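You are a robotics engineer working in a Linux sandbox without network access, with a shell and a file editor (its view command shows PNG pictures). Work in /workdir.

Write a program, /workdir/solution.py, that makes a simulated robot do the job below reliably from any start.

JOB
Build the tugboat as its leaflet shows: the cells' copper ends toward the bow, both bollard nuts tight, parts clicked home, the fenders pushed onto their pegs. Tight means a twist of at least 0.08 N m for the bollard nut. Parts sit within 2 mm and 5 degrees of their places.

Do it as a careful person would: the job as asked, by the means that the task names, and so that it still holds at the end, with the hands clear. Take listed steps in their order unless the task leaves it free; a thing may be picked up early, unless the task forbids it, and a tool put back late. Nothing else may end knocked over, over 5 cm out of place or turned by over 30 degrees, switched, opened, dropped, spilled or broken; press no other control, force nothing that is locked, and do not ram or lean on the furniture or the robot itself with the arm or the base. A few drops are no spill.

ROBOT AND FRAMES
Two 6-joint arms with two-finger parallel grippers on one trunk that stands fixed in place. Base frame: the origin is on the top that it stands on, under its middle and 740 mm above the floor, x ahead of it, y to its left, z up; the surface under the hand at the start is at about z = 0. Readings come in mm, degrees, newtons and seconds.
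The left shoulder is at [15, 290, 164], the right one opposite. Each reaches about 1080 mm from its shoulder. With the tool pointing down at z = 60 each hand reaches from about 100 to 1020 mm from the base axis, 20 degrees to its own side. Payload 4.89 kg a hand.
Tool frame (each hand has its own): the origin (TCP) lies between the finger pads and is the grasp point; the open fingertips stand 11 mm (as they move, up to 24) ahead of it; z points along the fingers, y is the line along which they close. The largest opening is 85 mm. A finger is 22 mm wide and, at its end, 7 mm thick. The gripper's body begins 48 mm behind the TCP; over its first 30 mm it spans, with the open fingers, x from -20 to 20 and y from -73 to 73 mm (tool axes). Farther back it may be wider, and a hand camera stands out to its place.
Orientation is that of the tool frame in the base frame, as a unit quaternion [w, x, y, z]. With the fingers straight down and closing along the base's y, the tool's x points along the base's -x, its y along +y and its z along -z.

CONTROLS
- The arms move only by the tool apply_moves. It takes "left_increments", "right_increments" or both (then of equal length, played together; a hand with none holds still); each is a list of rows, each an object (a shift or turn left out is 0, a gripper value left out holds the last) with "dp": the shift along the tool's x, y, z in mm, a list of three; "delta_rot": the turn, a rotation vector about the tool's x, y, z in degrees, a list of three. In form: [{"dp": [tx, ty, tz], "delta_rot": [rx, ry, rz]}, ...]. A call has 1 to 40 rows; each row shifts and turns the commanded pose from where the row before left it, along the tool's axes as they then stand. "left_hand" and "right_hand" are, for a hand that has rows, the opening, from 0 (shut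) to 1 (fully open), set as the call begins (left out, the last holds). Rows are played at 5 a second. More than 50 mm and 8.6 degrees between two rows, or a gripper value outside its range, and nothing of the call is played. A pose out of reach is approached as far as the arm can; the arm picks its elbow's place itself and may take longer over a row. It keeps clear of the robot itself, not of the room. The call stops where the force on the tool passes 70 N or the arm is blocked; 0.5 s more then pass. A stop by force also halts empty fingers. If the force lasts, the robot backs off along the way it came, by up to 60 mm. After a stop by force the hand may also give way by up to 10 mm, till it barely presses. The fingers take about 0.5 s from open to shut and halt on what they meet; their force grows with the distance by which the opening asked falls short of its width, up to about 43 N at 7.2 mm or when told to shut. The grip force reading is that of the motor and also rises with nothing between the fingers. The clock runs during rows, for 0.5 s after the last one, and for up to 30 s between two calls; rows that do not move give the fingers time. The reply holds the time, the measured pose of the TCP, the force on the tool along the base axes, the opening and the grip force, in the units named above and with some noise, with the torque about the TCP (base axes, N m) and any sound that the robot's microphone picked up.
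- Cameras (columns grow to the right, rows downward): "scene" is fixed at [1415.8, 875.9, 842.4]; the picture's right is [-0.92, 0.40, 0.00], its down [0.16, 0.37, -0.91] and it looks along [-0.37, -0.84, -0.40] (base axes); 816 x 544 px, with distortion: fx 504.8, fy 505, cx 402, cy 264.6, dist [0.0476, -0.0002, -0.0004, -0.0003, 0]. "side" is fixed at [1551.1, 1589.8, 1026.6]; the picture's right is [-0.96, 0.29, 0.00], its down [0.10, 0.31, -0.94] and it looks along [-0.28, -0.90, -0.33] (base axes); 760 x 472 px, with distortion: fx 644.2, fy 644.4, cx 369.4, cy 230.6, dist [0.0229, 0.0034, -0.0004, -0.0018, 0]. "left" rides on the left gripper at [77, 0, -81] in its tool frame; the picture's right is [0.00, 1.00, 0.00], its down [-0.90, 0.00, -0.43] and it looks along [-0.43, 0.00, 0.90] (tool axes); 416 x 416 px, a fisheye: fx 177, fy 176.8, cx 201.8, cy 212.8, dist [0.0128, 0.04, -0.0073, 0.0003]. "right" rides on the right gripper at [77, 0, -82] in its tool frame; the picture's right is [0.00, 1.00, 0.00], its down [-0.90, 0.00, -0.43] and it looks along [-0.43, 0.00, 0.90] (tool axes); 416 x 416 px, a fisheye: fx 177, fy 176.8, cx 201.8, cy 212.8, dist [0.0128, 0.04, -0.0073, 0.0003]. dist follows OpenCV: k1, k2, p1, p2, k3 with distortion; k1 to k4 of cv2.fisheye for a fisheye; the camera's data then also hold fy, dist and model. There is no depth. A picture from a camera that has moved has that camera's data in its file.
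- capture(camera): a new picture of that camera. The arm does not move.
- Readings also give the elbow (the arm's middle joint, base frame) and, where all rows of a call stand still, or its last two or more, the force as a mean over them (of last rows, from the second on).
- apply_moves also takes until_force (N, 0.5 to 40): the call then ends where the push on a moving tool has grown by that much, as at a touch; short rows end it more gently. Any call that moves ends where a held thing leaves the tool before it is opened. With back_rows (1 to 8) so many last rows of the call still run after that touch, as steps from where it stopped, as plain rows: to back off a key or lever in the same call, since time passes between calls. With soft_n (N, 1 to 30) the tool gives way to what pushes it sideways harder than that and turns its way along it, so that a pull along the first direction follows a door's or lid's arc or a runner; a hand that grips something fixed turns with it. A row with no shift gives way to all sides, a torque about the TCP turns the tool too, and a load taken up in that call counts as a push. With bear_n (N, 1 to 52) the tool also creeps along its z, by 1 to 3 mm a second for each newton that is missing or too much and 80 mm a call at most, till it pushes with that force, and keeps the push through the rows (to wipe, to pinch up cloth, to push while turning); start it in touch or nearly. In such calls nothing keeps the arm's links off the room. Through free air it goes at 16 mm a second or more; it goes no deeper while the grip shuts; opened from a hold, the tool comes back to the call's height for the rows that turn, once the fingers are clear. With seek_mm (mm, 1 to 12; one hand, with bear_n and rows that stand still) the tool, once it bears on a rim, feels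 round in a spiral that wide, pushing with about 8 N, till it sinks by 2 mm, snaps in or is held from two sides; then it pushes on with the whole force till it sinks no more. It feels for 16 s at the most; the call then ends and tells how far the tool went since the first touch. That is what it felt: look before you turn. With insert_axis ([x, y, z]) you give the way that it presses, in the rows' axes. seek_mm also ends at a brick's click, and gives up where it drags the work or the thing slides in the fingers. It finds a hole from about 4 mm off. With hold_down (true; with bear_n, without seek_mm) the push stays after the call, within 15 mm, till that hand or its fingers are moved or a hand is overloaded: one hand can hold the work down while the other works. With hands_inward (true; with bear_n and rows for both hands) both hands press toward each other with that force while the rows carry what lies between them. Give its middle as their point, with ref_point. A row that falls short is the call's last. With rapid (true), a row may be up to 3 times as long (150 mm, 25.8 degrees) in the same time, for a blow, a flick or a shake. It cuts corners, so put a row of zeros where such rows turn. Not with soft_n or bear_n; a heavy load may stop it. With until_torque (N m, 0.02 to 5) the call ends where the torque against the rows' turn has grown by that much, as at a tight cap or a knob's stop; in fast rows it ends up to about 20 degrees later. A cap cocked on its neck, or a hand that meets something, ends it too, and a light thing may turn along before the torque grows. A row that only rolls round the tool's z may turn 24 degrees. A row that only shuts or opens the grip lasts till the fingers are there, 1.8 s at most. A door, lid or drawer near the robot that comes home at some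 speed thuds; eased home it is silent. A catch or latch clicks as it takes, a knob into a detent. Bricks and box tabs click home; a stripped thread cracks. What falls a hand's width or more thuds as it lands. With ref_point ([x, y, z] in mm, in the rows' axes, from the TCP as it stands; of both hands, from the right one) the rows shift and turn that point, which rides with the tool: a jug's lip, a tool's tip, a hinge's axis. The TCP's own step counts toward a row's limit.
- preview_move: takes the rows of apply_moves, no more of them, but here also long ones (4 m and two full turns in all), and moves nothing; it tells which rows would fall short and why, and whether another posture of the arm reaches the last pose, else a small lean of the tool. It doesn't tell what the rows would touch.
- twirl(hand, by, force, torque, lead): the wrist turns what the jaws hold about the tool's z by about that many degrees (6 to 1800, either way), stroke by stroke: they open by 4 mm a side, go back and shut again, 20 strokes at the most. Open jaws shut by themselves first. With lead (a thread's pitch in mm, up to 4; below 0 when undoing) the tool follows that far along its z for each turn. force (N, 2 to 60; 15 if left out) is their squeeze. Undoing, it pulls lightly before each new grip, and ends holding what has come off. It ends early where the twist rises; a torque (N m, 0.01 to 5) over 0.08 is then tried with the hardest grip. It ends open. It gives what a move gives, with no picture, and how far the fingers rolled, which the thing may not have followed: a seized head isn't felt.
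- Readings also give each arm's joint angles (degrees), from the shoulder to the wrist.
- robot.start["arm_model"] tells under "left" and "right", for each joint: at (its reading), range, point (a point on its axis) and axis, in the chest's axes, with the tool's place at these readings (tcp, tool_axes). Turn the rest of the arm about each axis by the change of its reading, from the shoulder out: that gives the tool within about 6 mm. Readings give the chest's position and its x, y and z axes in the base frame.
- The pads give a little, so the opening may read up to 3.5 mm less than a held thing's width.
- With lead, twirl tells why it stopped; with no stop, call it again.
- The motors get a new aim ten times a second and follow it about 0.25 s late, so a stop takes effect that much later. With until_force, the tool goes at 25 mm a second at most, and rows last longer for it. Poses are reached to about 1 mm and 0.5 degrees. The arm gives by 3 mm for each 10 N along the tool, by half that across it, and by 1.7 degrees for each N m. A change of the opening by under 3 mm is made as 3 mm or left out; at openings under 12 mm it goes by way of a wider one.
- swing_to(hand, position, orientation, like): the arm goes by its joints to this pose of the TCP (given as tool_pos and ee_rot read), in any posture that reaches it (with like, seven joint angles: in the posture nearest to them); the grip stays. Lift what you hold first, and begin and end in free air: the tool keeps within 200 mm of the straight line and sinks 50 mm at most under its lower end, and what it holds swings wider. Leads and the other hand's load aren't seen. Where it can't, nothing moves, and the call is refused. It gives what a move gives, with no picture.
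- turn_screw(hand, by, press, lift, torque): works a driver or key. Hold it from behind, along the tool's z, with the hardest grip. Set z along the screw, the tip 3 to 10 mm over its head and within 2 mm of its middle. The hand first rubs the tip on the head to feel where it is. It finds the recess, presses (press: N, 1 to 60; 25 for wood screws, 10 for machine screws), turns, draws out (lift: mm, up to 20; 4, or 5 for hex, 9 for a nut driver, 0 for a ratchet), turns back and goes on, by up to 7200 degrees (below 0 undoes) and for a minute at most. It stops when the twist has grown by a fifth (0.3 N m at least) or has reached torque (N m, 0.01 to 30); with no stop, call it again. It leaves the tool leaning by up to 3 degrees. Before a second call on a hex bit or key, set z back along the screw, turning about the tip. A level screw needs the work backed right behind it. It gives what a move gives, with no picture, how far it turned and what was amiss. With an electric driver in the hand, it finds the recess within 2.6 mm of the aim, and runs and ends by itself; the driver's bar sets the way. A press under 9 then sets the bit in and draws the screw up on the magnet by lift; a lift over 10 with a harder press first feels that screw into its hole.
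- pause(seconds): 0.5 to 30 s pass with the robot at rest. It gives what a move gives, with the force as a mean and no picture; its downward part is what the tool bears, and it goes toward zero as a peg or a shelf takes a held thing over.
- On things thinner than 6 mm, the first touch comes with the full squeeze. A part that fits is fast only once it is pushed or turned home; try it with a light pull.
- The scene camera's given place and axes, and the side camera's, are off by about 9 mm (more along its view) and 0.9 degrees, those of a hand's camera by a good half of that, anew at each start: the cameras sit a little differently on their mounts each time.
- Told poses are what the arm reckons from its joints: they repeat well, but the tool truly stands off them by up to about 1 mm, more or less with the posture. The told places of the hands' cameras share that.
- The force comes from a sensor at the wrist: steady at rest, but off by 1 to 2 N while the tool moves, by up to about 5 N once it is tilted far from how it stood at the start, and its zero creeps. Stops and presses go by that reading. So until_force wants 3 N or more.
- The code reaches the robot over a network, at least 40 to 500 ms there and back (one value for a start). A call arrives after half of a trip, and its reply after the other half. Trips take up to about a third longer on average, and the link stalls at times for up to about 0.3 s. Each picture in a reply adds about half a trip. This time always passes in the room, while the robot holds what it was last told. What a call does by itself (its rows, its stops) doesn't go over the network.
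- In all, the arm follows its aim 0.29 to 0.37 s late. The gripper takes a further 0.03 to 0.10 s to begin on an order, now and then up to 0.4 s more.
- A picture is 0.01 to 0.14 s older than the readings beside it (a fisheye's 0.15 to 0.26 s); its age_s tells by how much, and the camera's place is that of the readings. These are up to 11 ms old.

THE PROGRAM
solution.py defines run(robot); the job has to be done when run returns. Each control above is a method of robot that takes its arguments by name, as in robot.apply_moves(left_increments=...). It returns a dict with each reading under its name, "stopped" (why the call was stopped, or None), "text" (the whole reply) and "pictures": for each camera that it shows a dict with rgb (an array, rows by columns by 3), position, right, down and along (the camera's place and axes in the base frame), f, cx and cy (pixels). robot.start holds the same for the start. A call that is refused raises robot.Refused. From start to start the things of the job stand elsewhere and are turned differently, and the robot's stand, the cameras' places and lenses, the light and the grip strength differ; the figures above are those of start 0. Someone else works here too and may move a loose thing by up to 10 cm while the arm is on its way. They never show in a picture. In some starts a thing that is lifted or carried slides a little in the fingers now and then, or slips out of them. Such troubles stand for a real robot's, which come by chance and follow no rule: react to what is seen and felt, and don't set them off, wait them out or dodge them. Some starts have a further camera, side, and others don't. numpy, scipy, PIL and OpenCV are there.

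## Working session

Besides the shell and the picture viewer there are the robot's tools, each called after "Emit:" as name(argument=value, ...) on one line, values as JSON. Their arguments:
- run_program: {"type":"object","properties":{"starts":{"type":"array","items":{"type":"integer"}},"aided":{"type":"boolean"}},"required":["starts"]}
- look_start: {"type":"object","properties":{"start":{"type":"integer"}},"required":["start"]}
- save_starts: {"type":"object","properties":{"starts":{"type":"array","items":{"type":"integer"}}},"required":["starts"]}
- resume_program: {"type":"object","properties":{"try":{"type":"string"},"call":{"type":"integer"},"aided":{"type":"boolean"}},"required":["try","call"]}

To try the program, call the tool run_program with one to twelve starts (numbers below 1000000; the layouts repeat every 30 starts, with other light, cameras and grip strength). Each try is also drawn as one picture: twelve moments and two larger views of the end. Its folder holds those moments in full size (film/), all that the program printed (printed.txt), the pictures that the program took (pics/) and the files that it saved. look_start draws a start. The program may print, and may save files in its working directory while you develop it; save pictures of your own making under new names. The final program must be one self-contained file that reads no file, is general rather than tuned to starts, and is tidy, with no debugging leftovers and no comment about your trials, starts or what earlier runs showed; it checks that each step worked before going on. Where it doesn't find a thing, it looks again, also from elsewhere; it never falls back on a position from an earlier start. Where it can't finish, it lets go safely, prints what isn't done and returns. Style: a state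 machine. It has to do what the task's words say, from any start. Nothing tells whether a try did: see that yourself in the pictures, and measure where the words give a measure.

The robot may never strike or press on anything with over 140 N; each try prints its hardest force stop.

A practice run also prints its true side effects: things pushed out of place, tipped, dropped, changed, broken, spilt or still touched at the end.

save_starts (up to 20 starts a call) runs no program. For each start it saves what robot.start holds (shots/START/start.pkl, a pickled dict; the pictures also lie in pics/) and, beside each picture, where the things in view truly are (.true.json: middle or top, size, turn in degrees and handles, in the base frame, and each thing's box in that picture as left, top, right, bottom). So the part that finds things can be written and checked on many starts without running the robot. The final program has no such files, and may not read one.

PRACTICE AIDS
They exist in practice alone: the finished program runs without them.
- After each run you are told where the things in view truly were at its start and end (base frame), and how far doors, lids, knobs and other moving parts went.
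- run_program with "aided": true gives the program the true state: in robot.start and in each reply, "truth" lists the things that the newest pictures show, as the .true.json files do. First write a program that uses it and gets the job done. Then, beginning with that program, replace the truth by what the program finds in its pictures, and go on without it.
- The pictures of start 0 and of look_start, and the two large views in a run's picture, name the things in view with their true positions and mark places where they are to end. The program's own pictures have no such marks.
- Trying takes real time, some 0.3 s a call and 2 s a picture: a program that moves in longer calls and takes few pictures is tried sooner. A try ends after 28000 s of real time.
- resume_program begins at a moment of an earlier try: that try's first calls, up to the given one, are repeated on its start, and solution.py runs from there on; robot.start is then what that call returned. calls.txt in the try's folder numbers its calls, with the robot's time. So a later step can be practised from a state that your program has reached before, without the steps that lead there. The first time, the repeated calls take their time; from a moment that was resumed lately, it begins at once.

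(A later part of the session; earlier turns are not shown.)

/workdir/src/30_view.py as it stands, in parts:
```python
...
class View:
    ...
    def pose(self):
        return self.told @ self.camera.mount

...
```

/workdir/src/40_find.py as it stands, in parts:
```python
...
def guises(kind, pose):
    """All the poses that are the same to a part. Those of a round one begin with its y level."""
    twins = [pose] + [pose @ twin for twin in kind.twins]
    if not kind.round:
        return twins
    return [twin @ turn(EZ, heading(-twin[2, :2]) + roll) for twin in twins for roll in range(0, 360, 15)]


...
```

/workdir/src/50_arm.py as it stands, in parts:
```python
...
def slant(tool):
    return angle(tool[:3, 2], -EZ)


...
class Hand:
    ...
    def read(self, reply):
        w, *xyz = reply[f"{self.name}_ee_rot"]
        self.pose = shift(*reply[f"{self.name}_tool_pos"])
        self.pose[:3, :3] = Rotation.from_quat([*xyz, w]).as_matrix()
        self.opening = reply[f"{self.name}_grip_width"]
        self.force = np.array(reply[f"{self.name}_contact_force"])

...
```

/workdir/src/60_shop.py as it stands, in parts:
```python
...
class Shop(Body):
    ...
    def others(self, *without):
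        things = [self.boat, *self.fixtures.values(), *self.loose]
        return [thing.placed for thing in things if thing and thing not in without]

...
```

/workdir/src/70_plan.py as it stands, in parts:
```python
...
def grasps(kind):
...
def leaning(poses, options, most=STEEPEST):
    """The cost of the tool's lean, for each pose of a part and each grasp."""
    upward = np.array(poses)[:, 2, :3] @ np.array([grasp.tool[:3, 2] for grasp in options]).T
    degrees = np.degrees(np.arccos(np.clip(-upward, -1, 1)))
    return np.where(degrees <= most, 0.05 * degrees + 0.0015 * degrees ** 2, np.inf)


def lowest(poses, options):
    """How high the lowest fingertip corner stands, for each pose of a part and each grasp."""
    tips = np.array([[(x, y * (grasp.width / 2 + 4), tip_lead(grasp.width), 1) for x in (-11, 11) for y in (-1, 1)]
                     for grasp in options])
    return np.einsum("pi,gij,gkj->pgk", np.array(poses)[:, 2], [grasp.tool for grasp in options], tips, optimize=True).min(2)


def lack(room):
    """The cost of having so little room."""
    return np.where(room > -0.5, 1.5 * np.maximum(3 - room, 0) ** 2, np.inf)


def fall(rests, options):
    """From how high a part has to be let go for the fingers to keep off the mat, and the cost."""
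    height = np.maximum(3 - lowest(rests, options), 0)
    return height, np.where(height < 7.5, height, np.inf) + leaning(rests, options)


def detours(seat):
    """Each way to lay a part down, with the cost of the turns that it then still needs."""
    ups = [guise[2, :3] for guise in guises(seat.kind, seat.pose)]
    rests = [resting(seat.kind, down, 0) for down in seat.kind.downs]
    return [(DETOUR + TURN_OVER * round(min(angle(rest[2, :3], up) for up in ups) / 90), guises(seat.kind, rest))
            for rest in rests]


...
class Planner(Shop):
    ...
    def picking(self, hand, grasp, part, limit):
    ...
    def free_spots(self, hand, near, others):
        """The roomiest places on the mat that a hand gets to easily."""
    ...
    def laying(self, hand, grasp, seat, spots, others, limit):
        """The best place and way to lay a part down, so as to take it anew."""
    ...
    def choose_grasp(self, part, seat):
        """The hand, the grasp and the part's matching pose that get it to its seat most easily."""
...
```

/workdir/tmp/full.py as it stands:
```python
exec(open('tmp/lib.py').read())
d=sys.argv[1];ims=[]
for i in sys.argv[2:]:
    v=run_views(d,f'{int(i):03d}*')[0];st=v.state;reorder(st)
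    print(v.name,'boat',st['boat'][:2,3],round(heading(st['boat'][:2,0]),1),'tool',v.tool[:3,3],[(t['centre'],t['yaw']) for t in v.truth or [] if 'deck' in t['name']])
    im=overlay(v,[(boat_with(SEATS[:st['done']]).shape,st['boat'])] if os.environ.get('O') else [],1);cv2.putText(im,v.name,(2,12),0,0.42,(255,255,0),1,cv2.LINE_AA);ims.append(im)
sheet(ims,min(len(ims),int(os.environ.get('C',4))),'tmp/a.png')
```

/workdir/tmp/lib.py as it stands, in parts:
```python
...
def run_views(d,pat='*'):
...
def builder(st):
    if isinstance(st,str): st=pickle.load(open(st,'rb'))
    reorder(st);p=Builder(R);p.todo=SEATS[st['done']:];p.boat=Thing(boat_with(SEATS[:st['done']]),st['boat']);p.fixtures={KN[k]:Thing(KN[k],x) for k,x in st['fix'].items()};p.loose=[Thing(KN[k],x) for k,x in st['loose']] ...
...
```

```bash
cd /workdir && cat > tmp/t6.py <<'E'
exec(open('tmp/lib.py').read())
d,i=sys.argv[1],int(sys.argv[2])
v=run_views(d,f'{i:03d}*')[0];p=builder(v.state)
seat=p.seat
part=[t for t in p.loose if t.kind is seat.kind][0]
print(seat.name,part.middle,part.pose[:3,:3].round(2))
options=grasps(part.kind);poses=guises(part.kind,part.pose);others=p.others(part)
picks=(leaning(poses,options)+lack(lowest(poses,options)-9)).min(0)+[g.cost for g in options]
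for cost,rests in detours(seat):
    f=fall(rests,options)[1].min(0);b=picks+cost+f
    k=np.argsort(b)[:6];print('detour',cost,rests[0][2,:3],b[k],picks[k],f[k])
    for j in k[:3]:
        g=options[j]
        for h in p.hands:
            sp=p.free_spots(h,part.middle,others)
            print('   ',h.name,g.width,g.opening,g.tool[:3,2],p.picking(h,g,part,150)[0],p.laying(h,g,seat,sp,others,150)[0],len(sp))
t=time.time();h,g,pose=p.choose_grasp(part,seat);print(time.time()-t,h.name,g.tool,slant(pose@g.tool))
E
export OMP_NUM_THREADS=1 OPENBLAS_NUM_THREADS=1; python tmp/t6.py 021_start5 145
```

```text
winch [551.09  94.65  18.7 ] [[-0.06 -0.49 -0.87]
 [-0.03  0.87 -0.49]
 [ 1.   -0.   -0.07]]
detour 14.0 [0. 0. 1.] [32.9  32.9  32.9  32.9  33.57 33.57] [10.49 10.49 10.49 10.49  8.69  8.69] [ 8.42  8.42  8.42  8.42 10.89 10.89]
    left 30 42 [ 0.71  0.   -0.71] inf 23.6335273541755 4
    right 30 42 [ 0.71  0.   -0.71] inf 22.715422061357852 4
    left 30 42 [-0.71  0.   -0.71] inf 23.63352735417552 4
    right 30 42 [-0.71  0.   -0.71] inf 22.715422061357852 4
    left 30 42 [ 0.71  0.   -0.71] inf 23.63352735417558 4
    right 30 42 [ 0.71  0.   -0.71] inf 22.715422061357856 4
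detour 54.0 [-1.    0.   -0.07] [56.61 56.61 56.61 56.61 56.67 56.67] [2.42 2.42 2.42 2.42 2.45 2.45] [0.19 0.19 0.19 0.19 0.22 0.22]
    left 30 42 [-0.99  0.    0.13] 0.19323126284581157 54.19312256320722 4
    right 30 42 [-0.99  0.    0.13] inf 54.49312256320723 4
    left 30 42 [0.99 0.   0.13] 0.1932312628458101 54.19312256320722 4
    right 30 42 [0.99 0.   0.13] inf 54.49312256320723 4
    left 30 42 [-0.99  0.    0.13] 0.19323126284583048 54.19312256320723 4
    right 30 42 [-0.99  0.    0.13] 0.5740330648887157 54.49312256320723 4
detour 94.0 [ 0.  0. -1.] [109.85 109.85 109.85 109.85 110.35 110.35] [12.4  12.4  12.4  12.4  10.36 10.36] [3.45 3.45 3.45 3.45 6.   6.  ]
    left 30 42 [0.5  0.   0.87] inf 97.44807621135331 4
    right 30 42 [0.5  0.   0.87] inf 68.65997492423848 4
    left 30 42 [0.5  0.   0.87] inf 63.33431956223129 4
    right 30 42 [0.5  0.   0.87] inf 62.587554914951625 4
    left 30 42 [-0.5   0.    0.87] inf 97.44807621135331 4
    right 30 42 [-0.5   0.    0.87] inf 68.6599749242384 4
detour 54.0 [ 0. -1.  0.] [inf inf inf inf inf inf] [inf inf inf inf inf inf] [inf inf inf inf inf inf]
    left 30 42 [0. 0. 1.] inf 94.0 4
    right 30 42 [0. 0. 1.] inf 94.3 4
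    left 30 36 [0. 0. 1.] inf 94.0 4
    right 30 36 [0. 0. 1.] inf 94.3 4
    left 30 42 [0. 0. 1.] inf 94.0 4
    right 30 42 [0. 0. 1.] inf 94.3 4
0.6218509674072266 left [[-0.13  0.   -0.99 19.08]
 [ 0.   -1.    0.    0.  ]
 [-0.99  0.    0.13 -2.51]
 [ 0.    0.    0.    1.  ]] 3.4964535827709047
```

```bash
cd /workdir && grep -v "^    " runs/021_start0/trace.txt | sed -n '/^== 8 winch/,$p' | cut -c1-200 | head -40; echo; grep -v "^    " runs/021_start6/trace.txt | sed -n '/^== 7 stern/,$p' | cut -c1-200 | head -95
```

```text
== 8 winch call 571 t1431
  examine>pick v160 cpu4 winch [635.3  88.   18.7] up [-1.0, 0.0, -0.07] dtrue [-1.3  1.   0.3] tilt 94
  pick>route v163 cpu1 l tilt 3 yaw -79 load [-0.  0. 19.] ry [ 119.   -0. -135.]
  lay_down>examine v165 cpu0 
  examine>pick v165 cpu4 winch [618.1  37.3  18.7] up [-1.0, 0.0, -0.07] dtrue [-1.1 -0.3  0.3] tilt 94
  pick>route v168 cpu1 l tilt 49 yaw -151 load [-4.   0.  20.8] ry [166.   0. -69.]
  lay_down>examine v170 cpu0 
  examine>pick v170 cpu4 winch [605.9  31.7  21.6] up [0.0, 0.0, 1.0] dtrue [-0.9  0.3  0.4] tilt 0
  pick>route v173 cpu1 l tilt 0 yaw 119 load [-0.2  0.  16.6] ry [180.   0.   0.]
  align>insert v175 cpu1 l tilt 0 yaw -91 load [-0.2  0.  16.6] slip 0.11/0.58 [-0.3  0.   0. ] [ 0.  8. -0.] boat [ 467.1 -112.9] 89.5 dtrue [-0.4 -0.2 -0.3]
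  insert>check v177 cpu0 
  check>tick_off v177 cpu1 off [0.  0.  0.3] 0.47 free [ 0.2 -0.3  0.2] ang 2 0.52 boat [ 467.5 -112.9] 88.6 true [0.9 0.2 0.4]
== 9 cabin call 655 t1611
  examine>pick v179 cpu5 cabin [420.9 133.9  29. ] up [0.0, -0.0, 1.0] dtrue [-0.9  0.1  0. ] tilt 0
  pick>route v182 cpu1 l tilt 0 yaw 18 load [-0.1  0.   9.4] ry [180.   0.  -0.]
  align>insert v184 cpu1 l tilt 0 yaw -91 load [-0.1  0.   9.4] slip 0.04/0.37 [-0.7  0.  -0.2] [ 0.  -0.8 -0. ] boat [ 468.3 -112.7] 88.9 dtrue [ 0.7 -1.   0.3]
  insert>check v186 cpu0 
  check>tick_off v186 cpu1 off [-0.1 -0.  -0.4] 0.50 free [-0.2 -0.1 -0.5] ang 1 0.51 boat [ 468.  -113.4] 88.4 true [ 0.4  0.3 -0.2]
== 10 smokestack call 694 t1686
  examine>pick v188 cpu2 smokestack [432.4 265.5  13.1] up [-1.0, -0.0, 0.0] dtrue [-0.4  0.5 -0.1] tilt 90
  pick>route v191 cpu2 l tilt 0 yaw 7 load [-7.4  0.  17. ] ry [127.   0. 127.]
  lay_down>examine v193 cpu0 
  examine>pick v193 cpu2 smokestack [426.3 151.1  22.1] up [-1.0, -0.0, 0.0] dtrue [-1.3 -0.1 -0.1] tilt 90
  pick>route v196 cpu3 l tilt 0 yaw 31 load [-8.3  0.  16.9] ry [127.   0. 127.]
  lay_down>examine v198 cpu0 
  examine>pick v198 cpu2 smokestack [419.3 144.4  22.2] up [-1.0, -0.0, -0.0] dtrue [-1.3  0.6 -0.2] tilt 90
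  pick>route v201 cpu3 l tilt 0 yaw -150 load [ 0.4  0.  17.2] ry [ 127.   -0. -128.]
  lay_down>examine v203 cpu0 
  examine>pick v203 cpu3 smokestack [420.5 144.8  22.1] up [-1.0, -0.0, 0.0] dtrue [-0.5  0.2 -0.1] tilt 90
  pick>route v206 cpu3 l tilt 0 yaw -150 load [ 8.1  0.  16.9] ry [ -0. -90.  -0.]
  lay_down>examine v208 cpu0 
  examine>pick v208 cpu2 smokestack [420.  139.   22.2] up [-1.0, -0.0, 0.0] dtrue [-1.  -0.  -0.2] tilt 90
  pick>route v211 cpu3 l tilt 0 yaw -150 load [-0.4  0.  16.9] ry [ -0. -90.  -0.]
  lay_down>examine v213 cpu0 
  examine>pick v213 cpu2 smokestack [420.3 139.3  22.1] up [-1.0, -0.0, 0.0] dtrue [-1.3  0.7 -0.1] tilt 90
  pick>route v216 cpu3 l tilt 0 yaw -150 load [ 7.8  0.  16.9] ry [ 127.   -0. -127.]
  lay_down>examine v218 cpu0 
  examine>pick v218 cpu2 smokestack [420.  134.1  22.2] up [-1.0, -0.0, 0.0] dtrue [-1.  -0.1 -0.2] tilt 90
  pick>route v221 cpu3 l tilt 0 yaw -151 load [ 7.8  0.  17.1] ry [ 127.   -0. -128.]
  lay_down>examine v223 cpu0 

== 7 stern nut call 432 t979
  examine>pick v121 cpu2 nut [495.8 256.2   8.4] up [-0.0, -0.0, -1.0] dtrue [-0.8  0.8  0.6] tilt 180
  pick>route v124 cpu1 l tilt 52 yaw -116 load [ 4.6  0.  22.2] ry [ 0. 52.  0.]
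  lay_down>examine v126 cpu0 
  examine>pick v126 cpu2 nut [579.7  82.9  18.3] up [-1.0, 0.0, 0.05] dtrue [-0.7  1.1 -0.3] tilt 84
  pick>route v129 cpu1 l tilt 3 yaw -3 load [ 3.4  0.  20.1] ry [ 127.   -0. -127.]
  lay_down>examine v131 cpu0 
  examine>pick v131 cpu2 nut [581.5  86.2  18.3] up [-1.0, -0.0, 0.05] dtrue [-0.5  0.8 -0.3] tilt 84
  pick>route v134 cpu1 l tilt 42 yaw -148 load [-1.7  0.  23.7] ry [  -0. -135.   -0.]
  lay_down>examine v136 cpu0 
  examine>pick v136 cpu2 nut [580.7  79.2  17.4] up [-0.0, -0.0, 1.0] dtrue [-0.7  0.8  0.6] tilt 0
  pick>route v139 cpu1 r tilt 0 yaw 178 load [-0.   0.  20.1] ry [180.   0.   0.]
  align>insert v141 cpu1 r tilt 0 yaw 92 load [-0.   0.  20.1] slip 0.06/0.18 [-0.1  0.  -0. ] [ 0.  16.7  0. ] boat [ 465.4 -103. ] 89.1 dtrue [-0.2 -0.2 -0.5]
  insert>start_nut v143 cpu0 
  start_nut>tighten v143 cpu0 
  tighten>check v143 cpu1 
  check>tick_off v143 cpu1 off [-0.2  0.1 -0.4] 0.49 free [-0.4  0.2 -0.4] ang 3 0.49 boat [ 465.5 -104.3] 88.8 true [-0.7  0.2  0.5]
== 8 winch call 532 t1340
  examine>pick v145 cpu4 winch [686.9  63.7  14. ] up [-0.96, -0.28, 0.01] dtrue [-0.9  1.3 -0. ] tilt 90
  pick>route v148 cpu2 l tilt 55 yaw -112 load [ 6.7  0.  21.1] ry [  58.   -0. -170.]
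  lay_down>examine v150 cpu0 
  examine>pick v150 cpu5 winch [617.4  67.9  18.7] up [-1.0, -0.0, -0.07] dtrue [-1.4  1.1  0.3] tilt 94
  pick>route v153 cpu1 l tilt 3 yaw 1 load [ 0.3  0.  18.9] ry [ 119.   -0. -135.]
  lay_down>examine v155 cpu0 
  examine>pick v155 cpu4 winch [617.6  68.1  18.7] up [-1.0, -0.0, -0.07] dtrue [-0.6  0.9  0.3] tilt 94
  pick>route v158 cpu1 l tilt 42 yaw -152 load [-4.   0.  21.2] ry [  -0. -128.   -0.]
  lay_down>examine v160 cpu0 
  examine>pick v160 cpu5 winch [611.6  61.6  21.6] up [-0.0, -0.0, 1.0] dtrue [-0.6  0.4  0.4] tilt 0
  pick>route v163 cpu1 r tilt 0 yaw -120 load [-0.3  0.  17. ] ry [180.   0.   0.]
  align>lay_down v165 cpu0 r tilt 0 yaw 89 load [-0.3 -0.  15.7] slip 0.34/0.25 [-0.1  0.  -1.3] [-0.  11.6 -0. ] boat [ 465.5 -104.3] 88.8 dtrue [-0.2 -0.   0.9]
  lay_down>examine v166 cpu0 
  examine>pick v166 cpu5 winch [ 557.3 -227.8   21.6] up [0.0, -0.0, 1.0] dtrue [-0.3 -1.2  0.4] tilt 0
  pick>route v169 cpu1 r tilt 0 yaw -91 load [-0.4  0.  17.2] ry [180.   0.   0.]
  align>insert v171 cpu1 r tilt 0 yaw 89 load [-0.4  0.  17.2] slip 0.09/0.26 [-0.6 -0.  -0.1] [-0.  2. -0.] boat [ 465.5 -104.2] 88.7 dtrue [-0.2  0.1 -0. ]
  insert>check v173 cpu0 
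  check>tick_off v173 cpu1 off [ 0.1 -0.1  0.5] 0.40 free [ 0.3 -0.9  0.4] ang 4 0.46 boat [ 466.3 -103.8] 88.9 true [-0.2  0.2  0.5]
== 9 cabin call 657 t1594
  examine>pick v175 cpu7 cabin [350.5 170.6  26.7] up [0.15, -0.04, 0.99] dtrue [-0.5  0.4  0.3] tilt 8
  pick>route v178 cpu1 l tilt 2 yaw -166 load [-0.3  0.   9.3] ry [180.   0. -12.]
  align>insert v180 cpu1 l tilt 7 yaw -92 load [-0.3  0.   9.3] slip 0.20/0.13 [-1.3  0.  -0.1] [-0. -0.  0.] boat [ 466.8 -104.9] 88.8 dtrue [-0.2  0.  -0.4]
  insert>check v182 cpu0 
  check>tick_off v182 cpu1 off [ 0.  -0.  -0.7] 0.50 free [ 0.1 -0.  -0.7] ang 1 0.50 boat [ 468. -105.] 88.6 true [-1.   0.3 -0.1]
== 10 smokestack call 695 t1667
  examine>pick v184 cpu3 smokestack [505.9  49.6  22.2] up [-1.0, -0.0, 0.0] dtrue [ 0.1 -0.6 -0.2] tilt 90
  pick>route v187 cpu1 l tilt 45 yaw 81 load [-4.   0.  16.2] ry [  -0. -135.   -0.]
  lay_down>examine v189 cpu0 
  examine>pick v189 cpu3 smokestack [521.   49.2  31. ] up [-0.0, -0.0, 1.0] dtrue [-1.   0.8 -0. ] tilt 0
  pick>route v192 cpu1 r tilt 0 yaw 173 load [-0.1  0.  13.2] ry [180.   0.  -0.]
  align>insert v194 cpu2 r tilt 0 yaw -88 load [-0.1 -0.  13.2] slip 0.08/0.71 [-0.5 -0.  -0.6] [-0.   1.9 -0. ] boat [ 467.8 -105.2] 88.7 dtrue [-0.6  0.5  0. ]
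  insert>check v196 cpu0 
  check>tick_off v196 cpu1 off [ 0.  -0.  -0.5] 0.79 free [ 0.3  0.1 -0.2] ang 1 0.81 boat [ 468.4 -105.2] 88.7 true [-0.8  0.1 -0. ]
== 11 wheelhouse call 755 t1782
  examine>pick v198 cpu7 wheelhouse [453.9 205.8  25.4] up [-0.01, -0.0, 1.0] dtrue [-0.9  0.2  0.6] tilt 0
  pick>route v201 cpu1 l tilt 1 yaw 84 load [ 0.   0.  13.4] ry [180.   0.  -0.]
  align>insert v203 cpu2 l tilt 1 yaw -91 load [ 0.   0.  13.4] slip 0.14/0.24 [-0.8  0.   0. ] [0.  1.2 0. ] boat [ 468.8 -106.3] 88.6 dtrue [-0.2  0.4 -0.2]
  insert>check v205 cpu0 
  check>tick_off v205 cpu2 off [-0.1 -0.1 -0.9] 0.29 free [-0.4 -0.2 -1. ] ang 2 0.28 boat [ 469.  -105.2] 88.8 true [-0.9  0.6 -0.1]
== 12 stack ring call 790 t1854
  examine>pick v207 cpu2 stack ring [627.9 207.7  15.1] up [-0.01, -0.0, 1.0]
  pick>route v210 cpu3 l tilt 0 yaw -157 load [ 0.1  0.  21.8] ry [180.   0.   1.]
  align>insert v212 cpu2 l tilt 0 yaw 90 load [ 0.1  0.  21.8] slip 0.03/0.31 [ 0.4 -0.  -0.6] [ 0.  -3.4  0. ] boat [ 469.3 -106.5] 88.6
  insert>check v214 cpu0 
  check>tick_off v214 cpu2 off [ 0.1 -0.1  0.4] 0.60 free [ 0.2 -0.2  0.3] ang 2 0.62 boat [ 469.3 -105.4] 88.6
== 13 roof call 828 t1932
  examine>pick v216 cpu3 roof [490.6 135.4  17.6] up [-0.0, 0.0, 1.0]
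  pick>route v219 cpu1 l tilt 0 yaw -98 load [-0.1  0.  15.8] ry [180.   0.  -0.]
  align>insert v221 cpu2 l tilt 0 yaw -91 load [-0.1 -0.  15.8] slip 0.02/0.91 [-0.  -0.   0.1] [ 0.  -1.6  0. ] boat [ 469.9 -106.7] 88.6
  insert>check v223 cpu0 
  check>tick_off v223 cpu2 off [-0.  -0.3 -0.5] 0.90 free [ 0.1 -0.6 -0.5] ang 1 0.91 boat [ 469.8 -105.5] 88.5
== 14 mast call 867 t2000
  survey>choose v225 cpu5 
== 14 mast call 905 t2043
  examine>pick v243 cpu2 mast [611.7 168.7  16.1] up [-1.0, -0.0, 0.0]
  pick>route v246 cpu3 l tilt 0 yaw -20 load [ 4.1  0.1 15.3] ry [ 69. -70.  70.]
  lay_down>examine v248 cpu0 
  examine>pick v248 cpu2 mast [616.6  91.9  16.1] up [-1.0, -0.0, 0.0]
  pick>route v251 cpu1 l tilt 37 yaw 30 load [ 3.3  0.  24.1] ry [161.   0.  80.]
  align>insert v253 cpu2 l tilt 51 yaw 85 load [ 3.6 -0.  26.3] slip 0.07/0.61 [ 0.3  0.  -0.6] [-0.   2.4 -0. ] boat [ 470.1 -107.4] 88.3
  insert>check v255 cpu0 
  check>examine v255 cpu2 off [-0.   0.   3.5] -0.60 free [-1.9  1.5  5.6] ang 6 -0.50 boat [ 470.2 -104.3] 88.3
  examine>hunt v257 cpu1 mast [486.6 -86.2 133.1] up [-0.99, -0.04, 0.14]
  hunt>examine v260 cpu1 mast [323.6   8.    6.7] up [-0.99, -0.1, 0.13]
  examine>pick v264 cpu2 mast [324.    6.9   7.3] up [-0.99, 0.0, 0.15]
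  pick TROUBLE Trouble('no way to take the mast') t2186 v266
  recover>choose v266 cpu0 
== 14 mast call 988 t2194
  examine>pick v266 cpu1 mast [323.8   7.4   7.1] up [-1.0, -0.0, 0.0]
  pick TROUBLE Trouble('no way to take the mast') t2201 v268
  recover>choose v268 cpu0 
== 14 mast call 993 t2207
  examine>pick v268 cpu2 mast [323.7   7.6   7.1] up [-1.0, -0.0, 0.0]
  pick TROUBLE Trouble('no way to take the mast') t2214 v270
  recover>choose v270 cpu0 
== 14 mast call 998 t2222
  examine>pick v270 cpu2 mast [323.8   7.5   7.1] up [-1.0, 0.0, 0.0]
```

```bash
cd /workdir && sed -n '/^== 14 mast call 905/,/TROUBLE/p' runs/021_start6/trace.txt | cut -c1-220; for s in 13 7 9 21 1; do echo == $s; sed -n '/^== 14 mast/,/^== 15/p' runs/021_start$s/trace.txt | grep -v examine | cut -c1-200; done; export OMP_NUM_THREADS=1; C=4 O=1 python tmp/full.py 021_start6 253 254 255 256
```

```text
== 14 mast call 905 t2043
  examine>pick v243 cpu2 mast [611.7 168.7  16.1] up [-1.0, -0.0, 0.0]
    feel6 l at [615.6 166.6  31.3] F[-0.5 -0.4  0.3] w68.5  
    grip 0 -> w56.0 at [615.5 166.4  31.4] F[ 0.  -0.4  0.1]
  pick>route v246 cpu3 l tilt 0 yaw -20 load [ 4.1  0.1 15.3] ry [ 69. -70.  70.]
    feel3.5 l at [618.8  88.2  31.6] F[-0.7 -0.2  2.7] w56.0  
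  lay_down>examine v248 cpu0 
  examine>pick v248 cpu2 mast [616.6  91.9  16.1] up [-1.0, -0.0, 0.0]
    feel6 l at [605.   85.   37.7] F[0.7 1.1 1.4] w26.2  
    grip 0 -> w14.1 at [606.3  85.5  37.2] F[1.  1.2 1.2]
  pick>route v251 cpu1 l tilt 37 yaw 30 load [ 3.3  0.  24.1] ry [161.   0.  80.]
  align>insert v253 cpu2 l tilt 51 yaw 85 load [ 3.6 -0.  26.3] slip 0.07/0.61 [ 0.3  0.  -0.6] [-0.   2.4 -0. ] boat [ 470.1 -107.4] 88.3
    feel4.0 l err [ 0.2 -0.2  7.6] F[-2.3 -2.6  0.9] w14.1 row 3 (left hand): TOUCH 
    bear30.0 l err [ 0.6 -0.1  6.7] F[-3.3 -3.  29.7] w14.1  
    bear50.0 l err [-2.2 -0.1 -0.9] F[ -6.4 -12.8  47.1] w13.4  
    ease l err [-2.5  0.  -0.5] F[ -1.6 -11.4  18.9] w13.4  
    ease l err [-2.5 -0.2 -0.2] F[-2.3 -8.4  8.1] w13.4  
    ease l err [-1.   0.3  0. ] F[-2.4 -5.   2.9] w13.4  
    go l err [ 0.   0.1 -1. ] F[-2.2 -2.8  0.4] w20.5  {'heard': 'thud'}
  insert>check v255 cpu0 
  check>examine v255 cpu2 off [-0.   0.   3.5] -0.60 free [-1.9  1.5  5.6] ang 6 -0.50 boat [ 470.2 -104.3] 88.3
  examine>hunt v257 cpu1 mast [486.6 -86.2 133.1] up [-0.99, -0.04, 0.14]
  hunt>examine v260 cpu1 mast [323.6   8.    6.7] up [-0.99, -0.1, 0.13]
  examine>pick v264 cpu2 mast [324.    6.9   7.3] up [-0.99, 0.0, 0.15]
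  pick TROUBLE Trouble('no way to take the mast') t2186 v266
== 13
== 14 mast call 802 t1826
    feel6 l at [552.4 135.6  38. ] F[-1.6 -1.   0.5] w26.0  
    grip 0 -> w13.6 at [552.6 136.6  37.7] F[-2.1 -0.7  0.3]
  pick>route v215 cpu1 l tilt 38 yaw 92 load [ 3.2  0.  24.9] ry [  0. 128.   0.]
  align>insert v217 cpu3 l tilt 52 yaw 91 load [ 3.2  0.  24.9] slip 0.18/0.40 [ 0.2 -0.   5.2] [0. 6. 0.] boat [465.5 -15. ] 90.3
    feel4.0 l err [-0.  -0.1  7. ] F[-0.1  0.  -0.3] w13.6 row 3 (left hand): TOUCH 
    bear30.0 l err [ 0.9 -0.7 -0.2] F[-2.   2.8 28.8] w13.6  {'heard': 'snap'}
    ease l err [ 0.4 -0.6  0.4] F[ 0.4  1.2 10.6] w13.6  
    ease l err [ 0.4 -0.6  0.5] F[ 0.5 -0.3  3.4] w13.6  
  insert>check v219 cpu0 
  check>tick_off v219 cpu2 off [ 0.1 -0.   0. ] 0.35 free [ 0.3 -0.  -0. ] ang 2 0.38 boat [465.4 -14.8] 90.0
== 15 forward starboard fender call 841 t1889
== 7
== 14 mast call 819 t1752
    feel6 l at [565.1 367.1  27.8] F[ 0.6  0.  -1. ] w25.9  
    grip 0 -> w13.4 at [565.1 367.2  27.8] F[ 0.5  0.1 -1.1]
  pick>route v224 cpu1 l tilt 42 yaw 97 load [ 3.9  0.  24. ] ry [170.   0.  58.]
  align>insert v226 cpu3 l tilt 38 yaw 101 load [ 3.9  0.  24. ] slip 0.01/0.45 [-0.7  0.  -0.1] [-0.  3.  0.] boat [465.8  39.8] 88.9
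    feel4.0 l err [-0.  -0.7  0.4] F[-0.2 -1.6 -2.6] w13.4 row 4 (left hand): TOUCH {'heard': 'snap'}
  insert>check v228 cpu0 
  check>tick_off v228 cpu2 off [-0.1 -0.1  0.9] 0.44 free [-0.6 -0.2  0.8] ang 1 0.40 boat [465.6  40.4] 88.8
== 15 forward starboard fender call 853 t1809
== 9
== 14 mast call 877 t2052
    feel6 l at [604.8 206.4  37.5] F[ 1.4  0.8 -0.6] w25.7  
    grip 0 -> w13.6 at [604.8 206.4  37.6] F[ 1.7  1.  -0.1]
  pick>route v236 cpu2 l tilt 38 yaw -1 load [-3.   0.  25.2] ry [161.   0. -80.]
  align>insert v238 cpu3 l tilt 53 yaw -96 load [-3.   0.  25.2] slip 0.14/0.21 [-0.  -0.  -0.2] [-0.  -5.7  0. ] boat [ 467.1 -113.9] 90.0
    feel4.0 l err [ 0.4 -0.1  7.1] F[0.6 2.  0. ] w13.6 row 4 (left hand): TOUCH 
    bear30.0 l err [ 0.9 -0.7 -0.5] F[-1.   5.5 29. ] w13.6  {'heard': 'snap'}
    ease l err [ 0.5 -0.8 -0.2] F[ 0.3  4.2 12.1] w13.6  
    ease l err [ 0.2 -0.7  0.1] F[0.3 4.7 5.7] w13.6  
    ease l err [ 0.2 -0.6  0.3] F[1.8 4.2 0.4] w13.6  
  insert>check v240 cpu0 
  check>tick_off v240 cpu2 off [-0.1 -0.2  0.8] 0.54 free [-0.3 -0.3  0.7] ang 0 0.54 boat [ 467.5 -113.7] 90.0
== 15 forward starboard fender call 913 t2125
== 21
== 14 mast call 852 t2000
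    feel6 l at [629.  112.1  36.8] F[-0.8  0.4 -1.2] w26.0  
    grip 0 -> w14.0 at [628.9 112.3  38. ] F[-0.6  0.6 -1.3]
  pick>route v230 cpu1 l tilt 38 yaw -87 load [ 3.4  0.  25. ] ry [162.   0.  79.]
  align>insert v232 cpu2 l tilt 53 yaw 89 load [ 3.4  0.  25. ] slip 0.10/0.23 [0.3 0.  3.1] [-0.  -5.8  0. ] boat [434.7 -63.1] 70.7
    feel4.0 l err [0.4 0.8 6.2] F[-1.3  0.9 -1.6] w14.0 row 3 (left hand): TOUCH 
    bear30.0 l err [ 0.7  0.2 -0.8] F[-4.1  1.7 29. ] w14.0  {'heard': 'snap'}
    ease l err [ 0.3 -0.1 -0.3] F[-2.9 -0.6  8.7] w14.0  
    ease l err [ 0.6 -0.3 -0.1] F[-2.7  3.3  5.6] w13.5  
    ease l err [ 0.6 -0.2 -0. ] F[-0.8  0.1 -1.6] w13.5  
  insert>check v234 cpu0 
  check>tick_off v234 cpu2 off [ 0.  -0.1  0.5] 0.49 free [ 0.1 -0.2  0.5] ang 1 0.52 boat [435.  -62.7] 70.5
== 15 forward starboard fender call 887 t2060
== 1
== 14 mast call 708 t1721
    feel6 l at [576.4 124.2  31.9] F[-0.6 -0.2  1.1] w68.0  
    grip 0 -> w56.0 at [576.3 124.2  31.9] F[-0.5  0.2  1.2]
  pick>route v194 cpu2 l tilt 0 yaw 112 load [-0.5  0.1 15.8] ry [ 69. -70.  70.]
    feel3.5 l at [574.2  83.9  32. ] F[-0.4 -0.1  1.6] w56.0 row 6 (left hand): TOUCH 
    feel6 l at [563.   76.5  37.1] F[ 0.2 -2.3  0.1] w26.4  
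    grip 0 -> w13.7 at [563.4  77.4  36.6] F[-0.3 -2.4  0.1]
  pick>route v199 cpu1 l tilt 38 yaw -150 load [-2.9  0.  23.7] ry [162.   0. -79.]
  align>insert v201 cpu3 l tilt 52 yaw -85 load [-2.9 -0.  23.7] slip 0.03/0.18 [-0.3 -0.   0. ] [-0.  -0.1  0. ] boat [ 467.2 -112.2] 89.0
    feel4.0 l err [ 0.9 -0.4  6.5] F[-1.3 -0.3  1.4] w13.7 row 4 (left hand): TOUCH 
    bear30.0 l err [ 1.3 -0.6 -0.3] F[-3.2  0.5 30.5] w13.7  {'heard': 'snap'}
    ease l err [ 0.7 -0.7  0.3] F[ 0.4 -1.9 11.8] w13.7  
    ease l err [ 0.5 -0.9  0.5] F[-1.7 -0.4  7.5] w13.7  
    ease l err [ 0.5 -0.7  0.5] F[-0.2 -1.5  4.6] w13.7  
  insert>check v203 cpu0 
  check>tick_off v203 cpu2 off [-0.  -0.1  1.5] 0.43 free [-0.4 -0.3  1. ] ang 0 0.46 boat [ 467.  -113.3] 89.0
== 15 forward starboard fender call 769 t1846
v253_l_align boat [ 469.76 -105.5 ] 88.5 tool [473.5 -53.3 227. ] [([470.0, -106.0, 58.0], 89.0)]
v254_l_align boat [ 470.02 -107.73] 88.3 tool [472.3 -54.1 181.8] [([470.0, -106.0, 58.0], 89.0)]
v255_r_check boat [ 470.11 -107.4 ] 88.3 tool [470.5 -75.9 213.4] [([470.0, -105.0, 58.0], 88.0)]
v256_r_check boat [ 470.11 -107.4 ] 88.3 tool [471.6 -76.8 214.4] [([470.0, -105.0, 58.0], 88.0)]
```

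View /workdir/tmp/a.png

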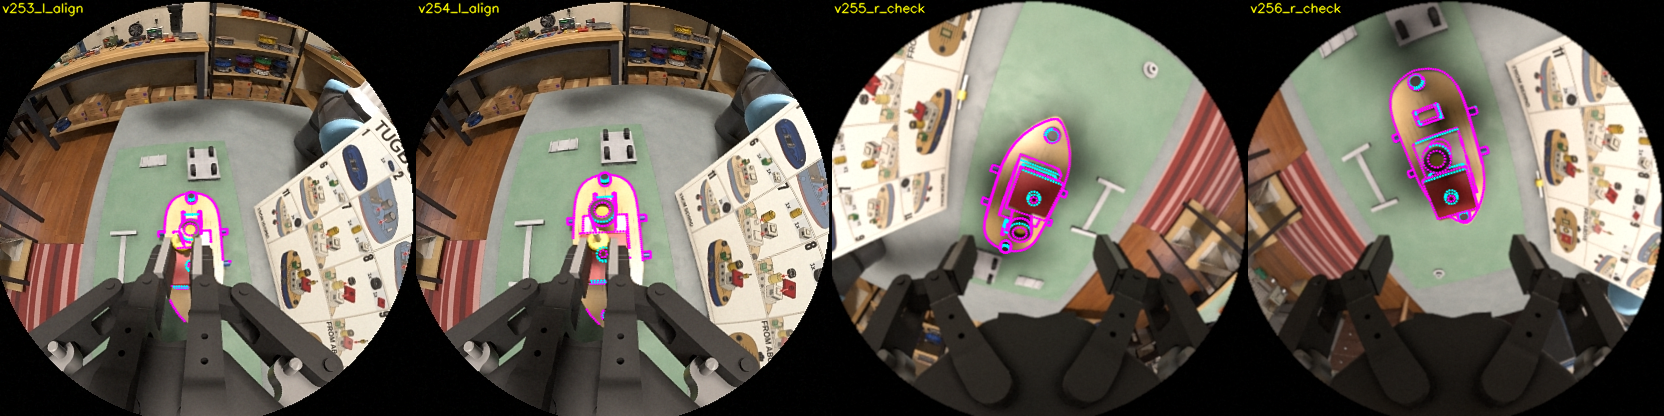

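```bash
cd /workdir && cat > tmp/ins.py <<'E'
import sys,re,glob,collections
R=collections.defaultdict(list)
for f in sorted(glob.glob(f'/workdir/runs/{sys.argv[1]}_start*/trace.txt')):
    s=f.split('start')[1].split('/')[0];cur=None;seq=[]
    for l in open(f):
        if l.startswith('== '): cur=int(l.split()[1]),l.split(' call')[0].split(None,2)[2]
        m=re.match(r'\s+(feel|bear)([\d.]+)(seek)? . err \[(.*?)\] F\[(.*?)\]',l)
        if m:
            e=[float(x) for x in m[4].split()];k=1 if 'fender' in cur[1] else 2
            seq.append(f"{m[1][0]}{float(m[2]):.0f}{'S' if m[3] else ''}:{e[k]:.1f}"+('*' if 'snap' in l else ''))
        if l.startswith('  insert'):
            R[cur].append(f"{s}:"+' '.join(seq));seq=[]
        elif re.match(r'  \w',l): seq=[]
for k in sorted(R): print(k[1],' | '.join(R[k]))
E
python tmp/ins.py 021; sed -n '/^== 10 smoke/,/^== 11/p' runs/021_start21/trace.txt | cut -c1-330
```

```text
forward slug 0:f4:-0.6 b30:-1.6 b50:-1.6 | 1:f4:6.5 b30:-1.0 b50:-4.6 | 13:f4:-0.5 b30:-1.9 b50:-1.9 | 21:f4:7.3 b30:-0.5 b50:-3.4 | 5:f4:-0.4 b30:-1.6 b50:-1.6 | 6:f4:7.6 b30:-1.5 b50:-1.6 | 7:f4:0.4 b30:-1.1 b50:-1.3 | 9:f4:0.3 b30:0.1 b50:-2.1
aft slug 0:f4:7.6 b30:-0.3 b50:-4.8 | 1:f4:-0.5 b30:-0.7 b50:-1.9 | 13:f4:6.3 b30:-0.8 b50:-0.9 | 21:f4:8.8 b30:-0.3 b50:-0.6 | 5:f4:-0.5 b30:-1.0 b50:-3.4 | 6:f4:6.7 b30:-1.1 b50:-1.3 | 7:f4:-0.5 b30:-1.1 b50:-1.5 | 9:f4:0.3 b30:-1.1 b50:-1.5
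port cell 0:f4:5.3 b30:-0.6* | 1:f4:4.6 b30:0.1* | 13:f4:4.5 b30:-1.6* | 21:f4:4.5 b30:-0.3* | 5:f4:4.8 b30:-1.5* | 6:f4:4.9 b30:-0.9* | 7:f4:4.1 b30:-0.8* | 9:f4:5.3 b30:-1.1*
starboard cell 0:f4:4.8 b30:-0.5* | 1:f4:10.5 b30:-1.7 b50:-3.1* | 13:f4:4.1 b30:-0.8* | 21:f4:4.3 b30:-1.7* | 5:f4:4.4 b30:-1.9* | 6:f4:4.6 b30:-1.4* | 7:f4:5.0 b30:-0.5* | 9:f4:5.0 b30:-0.1*
motor 0:f4:1.8 b30:0.8 b50:-3.5* | 1:f4:5.7 b30:5.2 b50:-3.6 | 1:f4:3.9 b30:1.7 b50:-3.1 | 13:f4:1.0 b30:-0.4* | 21:f4:5.1 b30:4.2 b50:-2.7 | 5:f4:4.7 b30:0.5 b50:-2.9* | 6:f4:5.0 b30:0.6 b50:-3.2* | 7:f4:3.9 b30:3.0 b50:-1.0 | 9:f4:5.2 b30:4.6 b50:-3.4
deck 0:f4:13.9 b30:7.2 b50:6.7 | 1:f4:-0.1 b30:-0.2 b50:-0.9 | 13:f4:12.1 b30:-1.1 b50:-1.5 | 21:f4:13.9 b30:7.3 b50:7.2 | 5:f4:-0.3 b30:-0.5 b50:-0.8 | 6:f4:0.6 b30:-0.1 b50:-0.3 | 7:f4:0.7 b30:0.0 b50:-0.6 | 9:f4:13.3 b30:-0.4 b50:-0.7
bow nut 0:f4:4.5 b5:4.5 | 1:f4:4.4 b5:4.4 | 13:f4:8.3 b5:7.9 | 21:f4:9.8 b5:9.3 b8S:4.6 b5:4.6 | 5:f4:4.6 b5:4.5 | 6:f4:5.0 b5:5.0 | 7:f4:4.6 b5:4.6 | 9:f4:5.2 b5:5.2
stern nut 0:f4:4.7 b5:4.6 | 1:f4:4.9 b5:4.8 | 13:f4:4.4 b5:4.4 | 21:f4:4.5 b5:4.4 | 5:f4:8.2 b5:5.7 | 6:f4:8.4 b5:6.5 | 7:f4:4.9 b5:4.9 | 9:f4:5.4 b5:5.4
winch 0:f4:5.1 b30:4.9 b50:3.3 b30S:0.4 b30:-0.6* | 1:f4:0.7 b30:0.3 b50:-0.7* | 13:f4:3.6 b30:-0.6* | 21:f4:4.1 b30:3.9 b50:3.7 b30S:-0.6 | 6:f4:3.5 b30:1.0 b50:-0.3* | 7:f4:1.3 b30:0.6 b50:-0.5* | 9:f4:4.4 b30:4.2 b50:4.0 b30S:-0.4
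cabin 0:f4:8.4 b30:-0.5* | 1:f4:8.3 b30:-0.5* | 13:f4:8.3 b30:0.1 b50:-0.8* | 21:f4:8.3 b30:0.1 b50:-1.2* | 6:f4:8.9 b30:8.5 b50:-2.6* | 7:f4:9.1 b30:-0.2* | 9:f4:10.4 b30:0.8 b50:-0.9*
smokestack 1:f4:7.7 b30:0.6 b50:-0.9* | 13:f4:8.1 b30:7.7 b50:5.3 | 21:f4:8.1 b30:7.1 b50:4.9 | 21:f4:7.9 b30:7.6 b50:-1.0* | 6:f4:1.4 b30:-0.0* | 7:f4:8.1 b30:1.0 b50:-0.6* | 9:f4:1.3 b30:1.0 b50:-2.0*
wheelhouse 1:f4:0.9 b30:-0.4* | 13:f4:4.6 b30:-1.1* | 21:f4:1.3 b30:-0.1* | 6:f4:4.0 b30:-0.6* | 7:f4:0.7 b30:-0.6* | 9:f4:1.5 b30:0.8 b50:-0.8*
stack ring 1:f4:3.8 b30:-1.4* | 13:f4:4.6 b30:-0.3* | 21:f4:4.7 b30:3.4 b50:-5.8 | 6:f4:5.0 b30:-0.3* | 7:f4:3.6 b30:-0.5* | 9:f4:5.5 b30:-0.9*
roof 1:f4:0.9 b30:0.2 b50:-0.5* | 13:f4:1.5 b30:-0.6* | 21:f4:3.8 b30:3.7 b50:3.3 b30S:1.0 b30:0.4 b50:-0.5* | 6:f4:1.1 b30:-0.1* | 7:f4:2.9 b30:1.0 b50:0.0* | 9:f4:1.4 b30:-0.1*
mast 1:f4:6.5 b30:-0.3* | 13:f4:7.0 b30:-0.2* | 21:f4:6.2 b30:-0.8* | 6:f4:7.6 b30:6.7 b50:-0.9 | 7:f4:0.4* | 9:f4:7.1 b30:-0.5*
forward starboard fender 1:f4:-17.0 b30:-8.4 | 1:f4:-11.8 b30:8.0 | 13:f4:-13.9 b30:4.8 | 21:f4:-12.9 b30:5.2 | 7:f4:-15.0 b30:3.8 | 9:f4:-12.9 b30:6.0
aft starboard fender 1:f4:-15.3 b30:-7.6 | 1:f4:-13.4 b30:6.0 | 13:f4:-13.6 b30:5.0 | 21:f4:-14.3 b30:3.3 | 7:f4:-13.3 b30:5.5 | 9:f4:-13.5 b30:5.0
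forward port fender 1:f4:16.3 b30:-2.7 | 1:f4:1.9 b50:-12.1 | 1:f4:2.0 b50:-12.1 | 13:f4:13.3 b30:-8.0 | 21:f4:14.7 b30:-5.3 | 7:f4:13.1 b30:-7.1 | 9:f4:13.5 b30:-6.4 | 9:f4:1.4 b50:-13.3
aft port fender 13:f4:13.1 b30:-7.4 | 7:f4:11.8 b30:-7.4 | 9:f4:13.2 b30:-6.6
== 10 smokestack call 631 t1565
  examine>pick v173 cpu3 smokestack [485.4 198.6  21.8] up [-1.0, -0.0, -0.02] dtrue [-0.4  0.4  0.2] tilt 91
    feel6 l at [496.2 209.9  37.2] F[-2.6 -1.9 -1.7] w38.5  
    grip 0 -> w25.5 at [496.2 210.1  37.5] F[-2.  -1.3 -1.1]
  pick>route v176 cpu1 l tilt 39 yaw 46 load [ 2.5  0.  22.1] ry [161.   0. -80.]
    feel3.5 l at [422.7 138.5  46.4] F[2.  2.4 1.4] w25.5 row 6 (left hand): TOUCH 
  lay_down>examine v178 cpu0 
  examine>pick v178 cpu2 smokestack [431.6 152.7  31. ] up [-0.0, 0.0, 1.0] dtrue [-0.6  0.3 -0. ] tilt 0
    feel6 l at [432.3 152.6  43.9] F[-0.7 -0.7 -0.2] w38.5  
    grip 0 -> w26.0 at [432.3 152.6  43.9] F[-0.6 -0.7  0.3]
  pick>route v181 cpu1 l tilt 0 yaw 114 load [-0.2  0.  12.9] ry [180.   0.  -0.]
  align>insert v183 cpu2 l tilt 0 yaw -95 load [-0.2  0.  12.9] slip 0.08/0.69 [-1.  -0.   0.2] [ 0.   1.2 -0. ] boat [ 463.6 -108.8] 84.8 dtrue [-0.7 -0.2  0. ]
    feel4.0 l err [0.  0.4 8.1] F[-1.  -0.5  0.4] w26.0 row 3 (left hand): TOUCH 
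    bear30.0 l err [-0.8 -0.1  7.1] F[-6.4  1.6 29.5] w26.0  
    bear50.0 l err [-2.3 -0.6  4.9] F[-7.4  0.6 49.1] w26.0  
    ease l err [-1.3 -0.5  0.8] F[-1.5 -0.4  0.6] w25.5 row 1 (left hand): the force on the tool passed its limit at 88 N (the readings are from after the stop); the commanded pose is now the mea 
  insert TROUBLE Trouble('stopped in row 1 (left hand): the force on the tool passed its limit at 88 N (the readings are from after the stop); the commanded pose is now the measured one') t1661 v185
  recover>lay_down v185 cpu0 
    feel3.5 l at [419.7  44.3  72.7] F[-1.7 -0.2  3.2] w25.5 row 2 (left hand): TOUCH 
  lay_down>examine v185 cpu0 
  examine>pick v185 cpu3 smokestack [423.1  49.8  31. ] up [-0.0, -0.0, 1.0] dtrue [-0.1  0.2 -0. ] tilt 0
    feel6 r at [422.8  49.9  77.8] F[1.  1.  1.8] w38.5 row 3 (right hand): TOUCH 
  pick TROUBLE Trouble('the fingers met something over the smokestack') t1698 v188
  recover>choose v189 cpu0 
== 10 smokestack call 699 t1700
  examine>pick v189 cpu2 smokestack [422.9  50.6  31. ] up [-0.0, 0.0, 1.0] dtrue [ 0.1 -0.6 -0. ] tilt 0
    feel6 r at [422.9  50.8  44.1] F[0.5 1.1 0.8] w38.0  
    grip 0 -> w25.5 at [422.9  50.8  44.1] F[0.8 0.9 1.1]
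  pick>route v192 cpu1 r tilt 0 yaw -45 load [-0.1  0.  13.1] ry [180.   0.   0.]
  align>insert v194 cpu2 r tilt 0 yaw 73 load [-0.1  0.  13.1] slip 0.04/0.73 [-0.3  0.   0.9] [0.  2.2 0. ] boat [426.8 -60.3] 71.7 dtrue [ 0.3 -0.5 -0.6]
    feel4.0 r err [ 0.  -0.1  7.9] F[0.6 1.3 1.2] w25.5 row 4 (right hand): TOUCH 
    bear30.0 r err [ 0.3 -0.4  7.6] F[-4.6 -2.5 30.1] w25.5  
    bear50.0 r err [ 0.5 -0.3 -1. ] F[-9.2 -5.3 48.8] w25.5  {'heard': 'snap'}
    ease r err [ 0.7 -0.5 -0.9] F[-3.3 -1.6 19.3] w25.5  
    ease r err [ 0.8 -0.4 -0.9] F[0.  0.6 7.2] w25.5  
    ease r err [ 0.6 -0.5 -0.8] F[1.5 4.  1.1] w25.5  
  insert>check v196 cpu0 
  check>tick_off v196 cpu1 off [-0.1  0.  -0.1] 0.87 free [-0.3  0.  -0.2] ang 1 0.86 boat [427.6 -59.7] 71.5 true [-1.1  0.2 -0.1]
== 11 wheelhouse call 732 t1758
```

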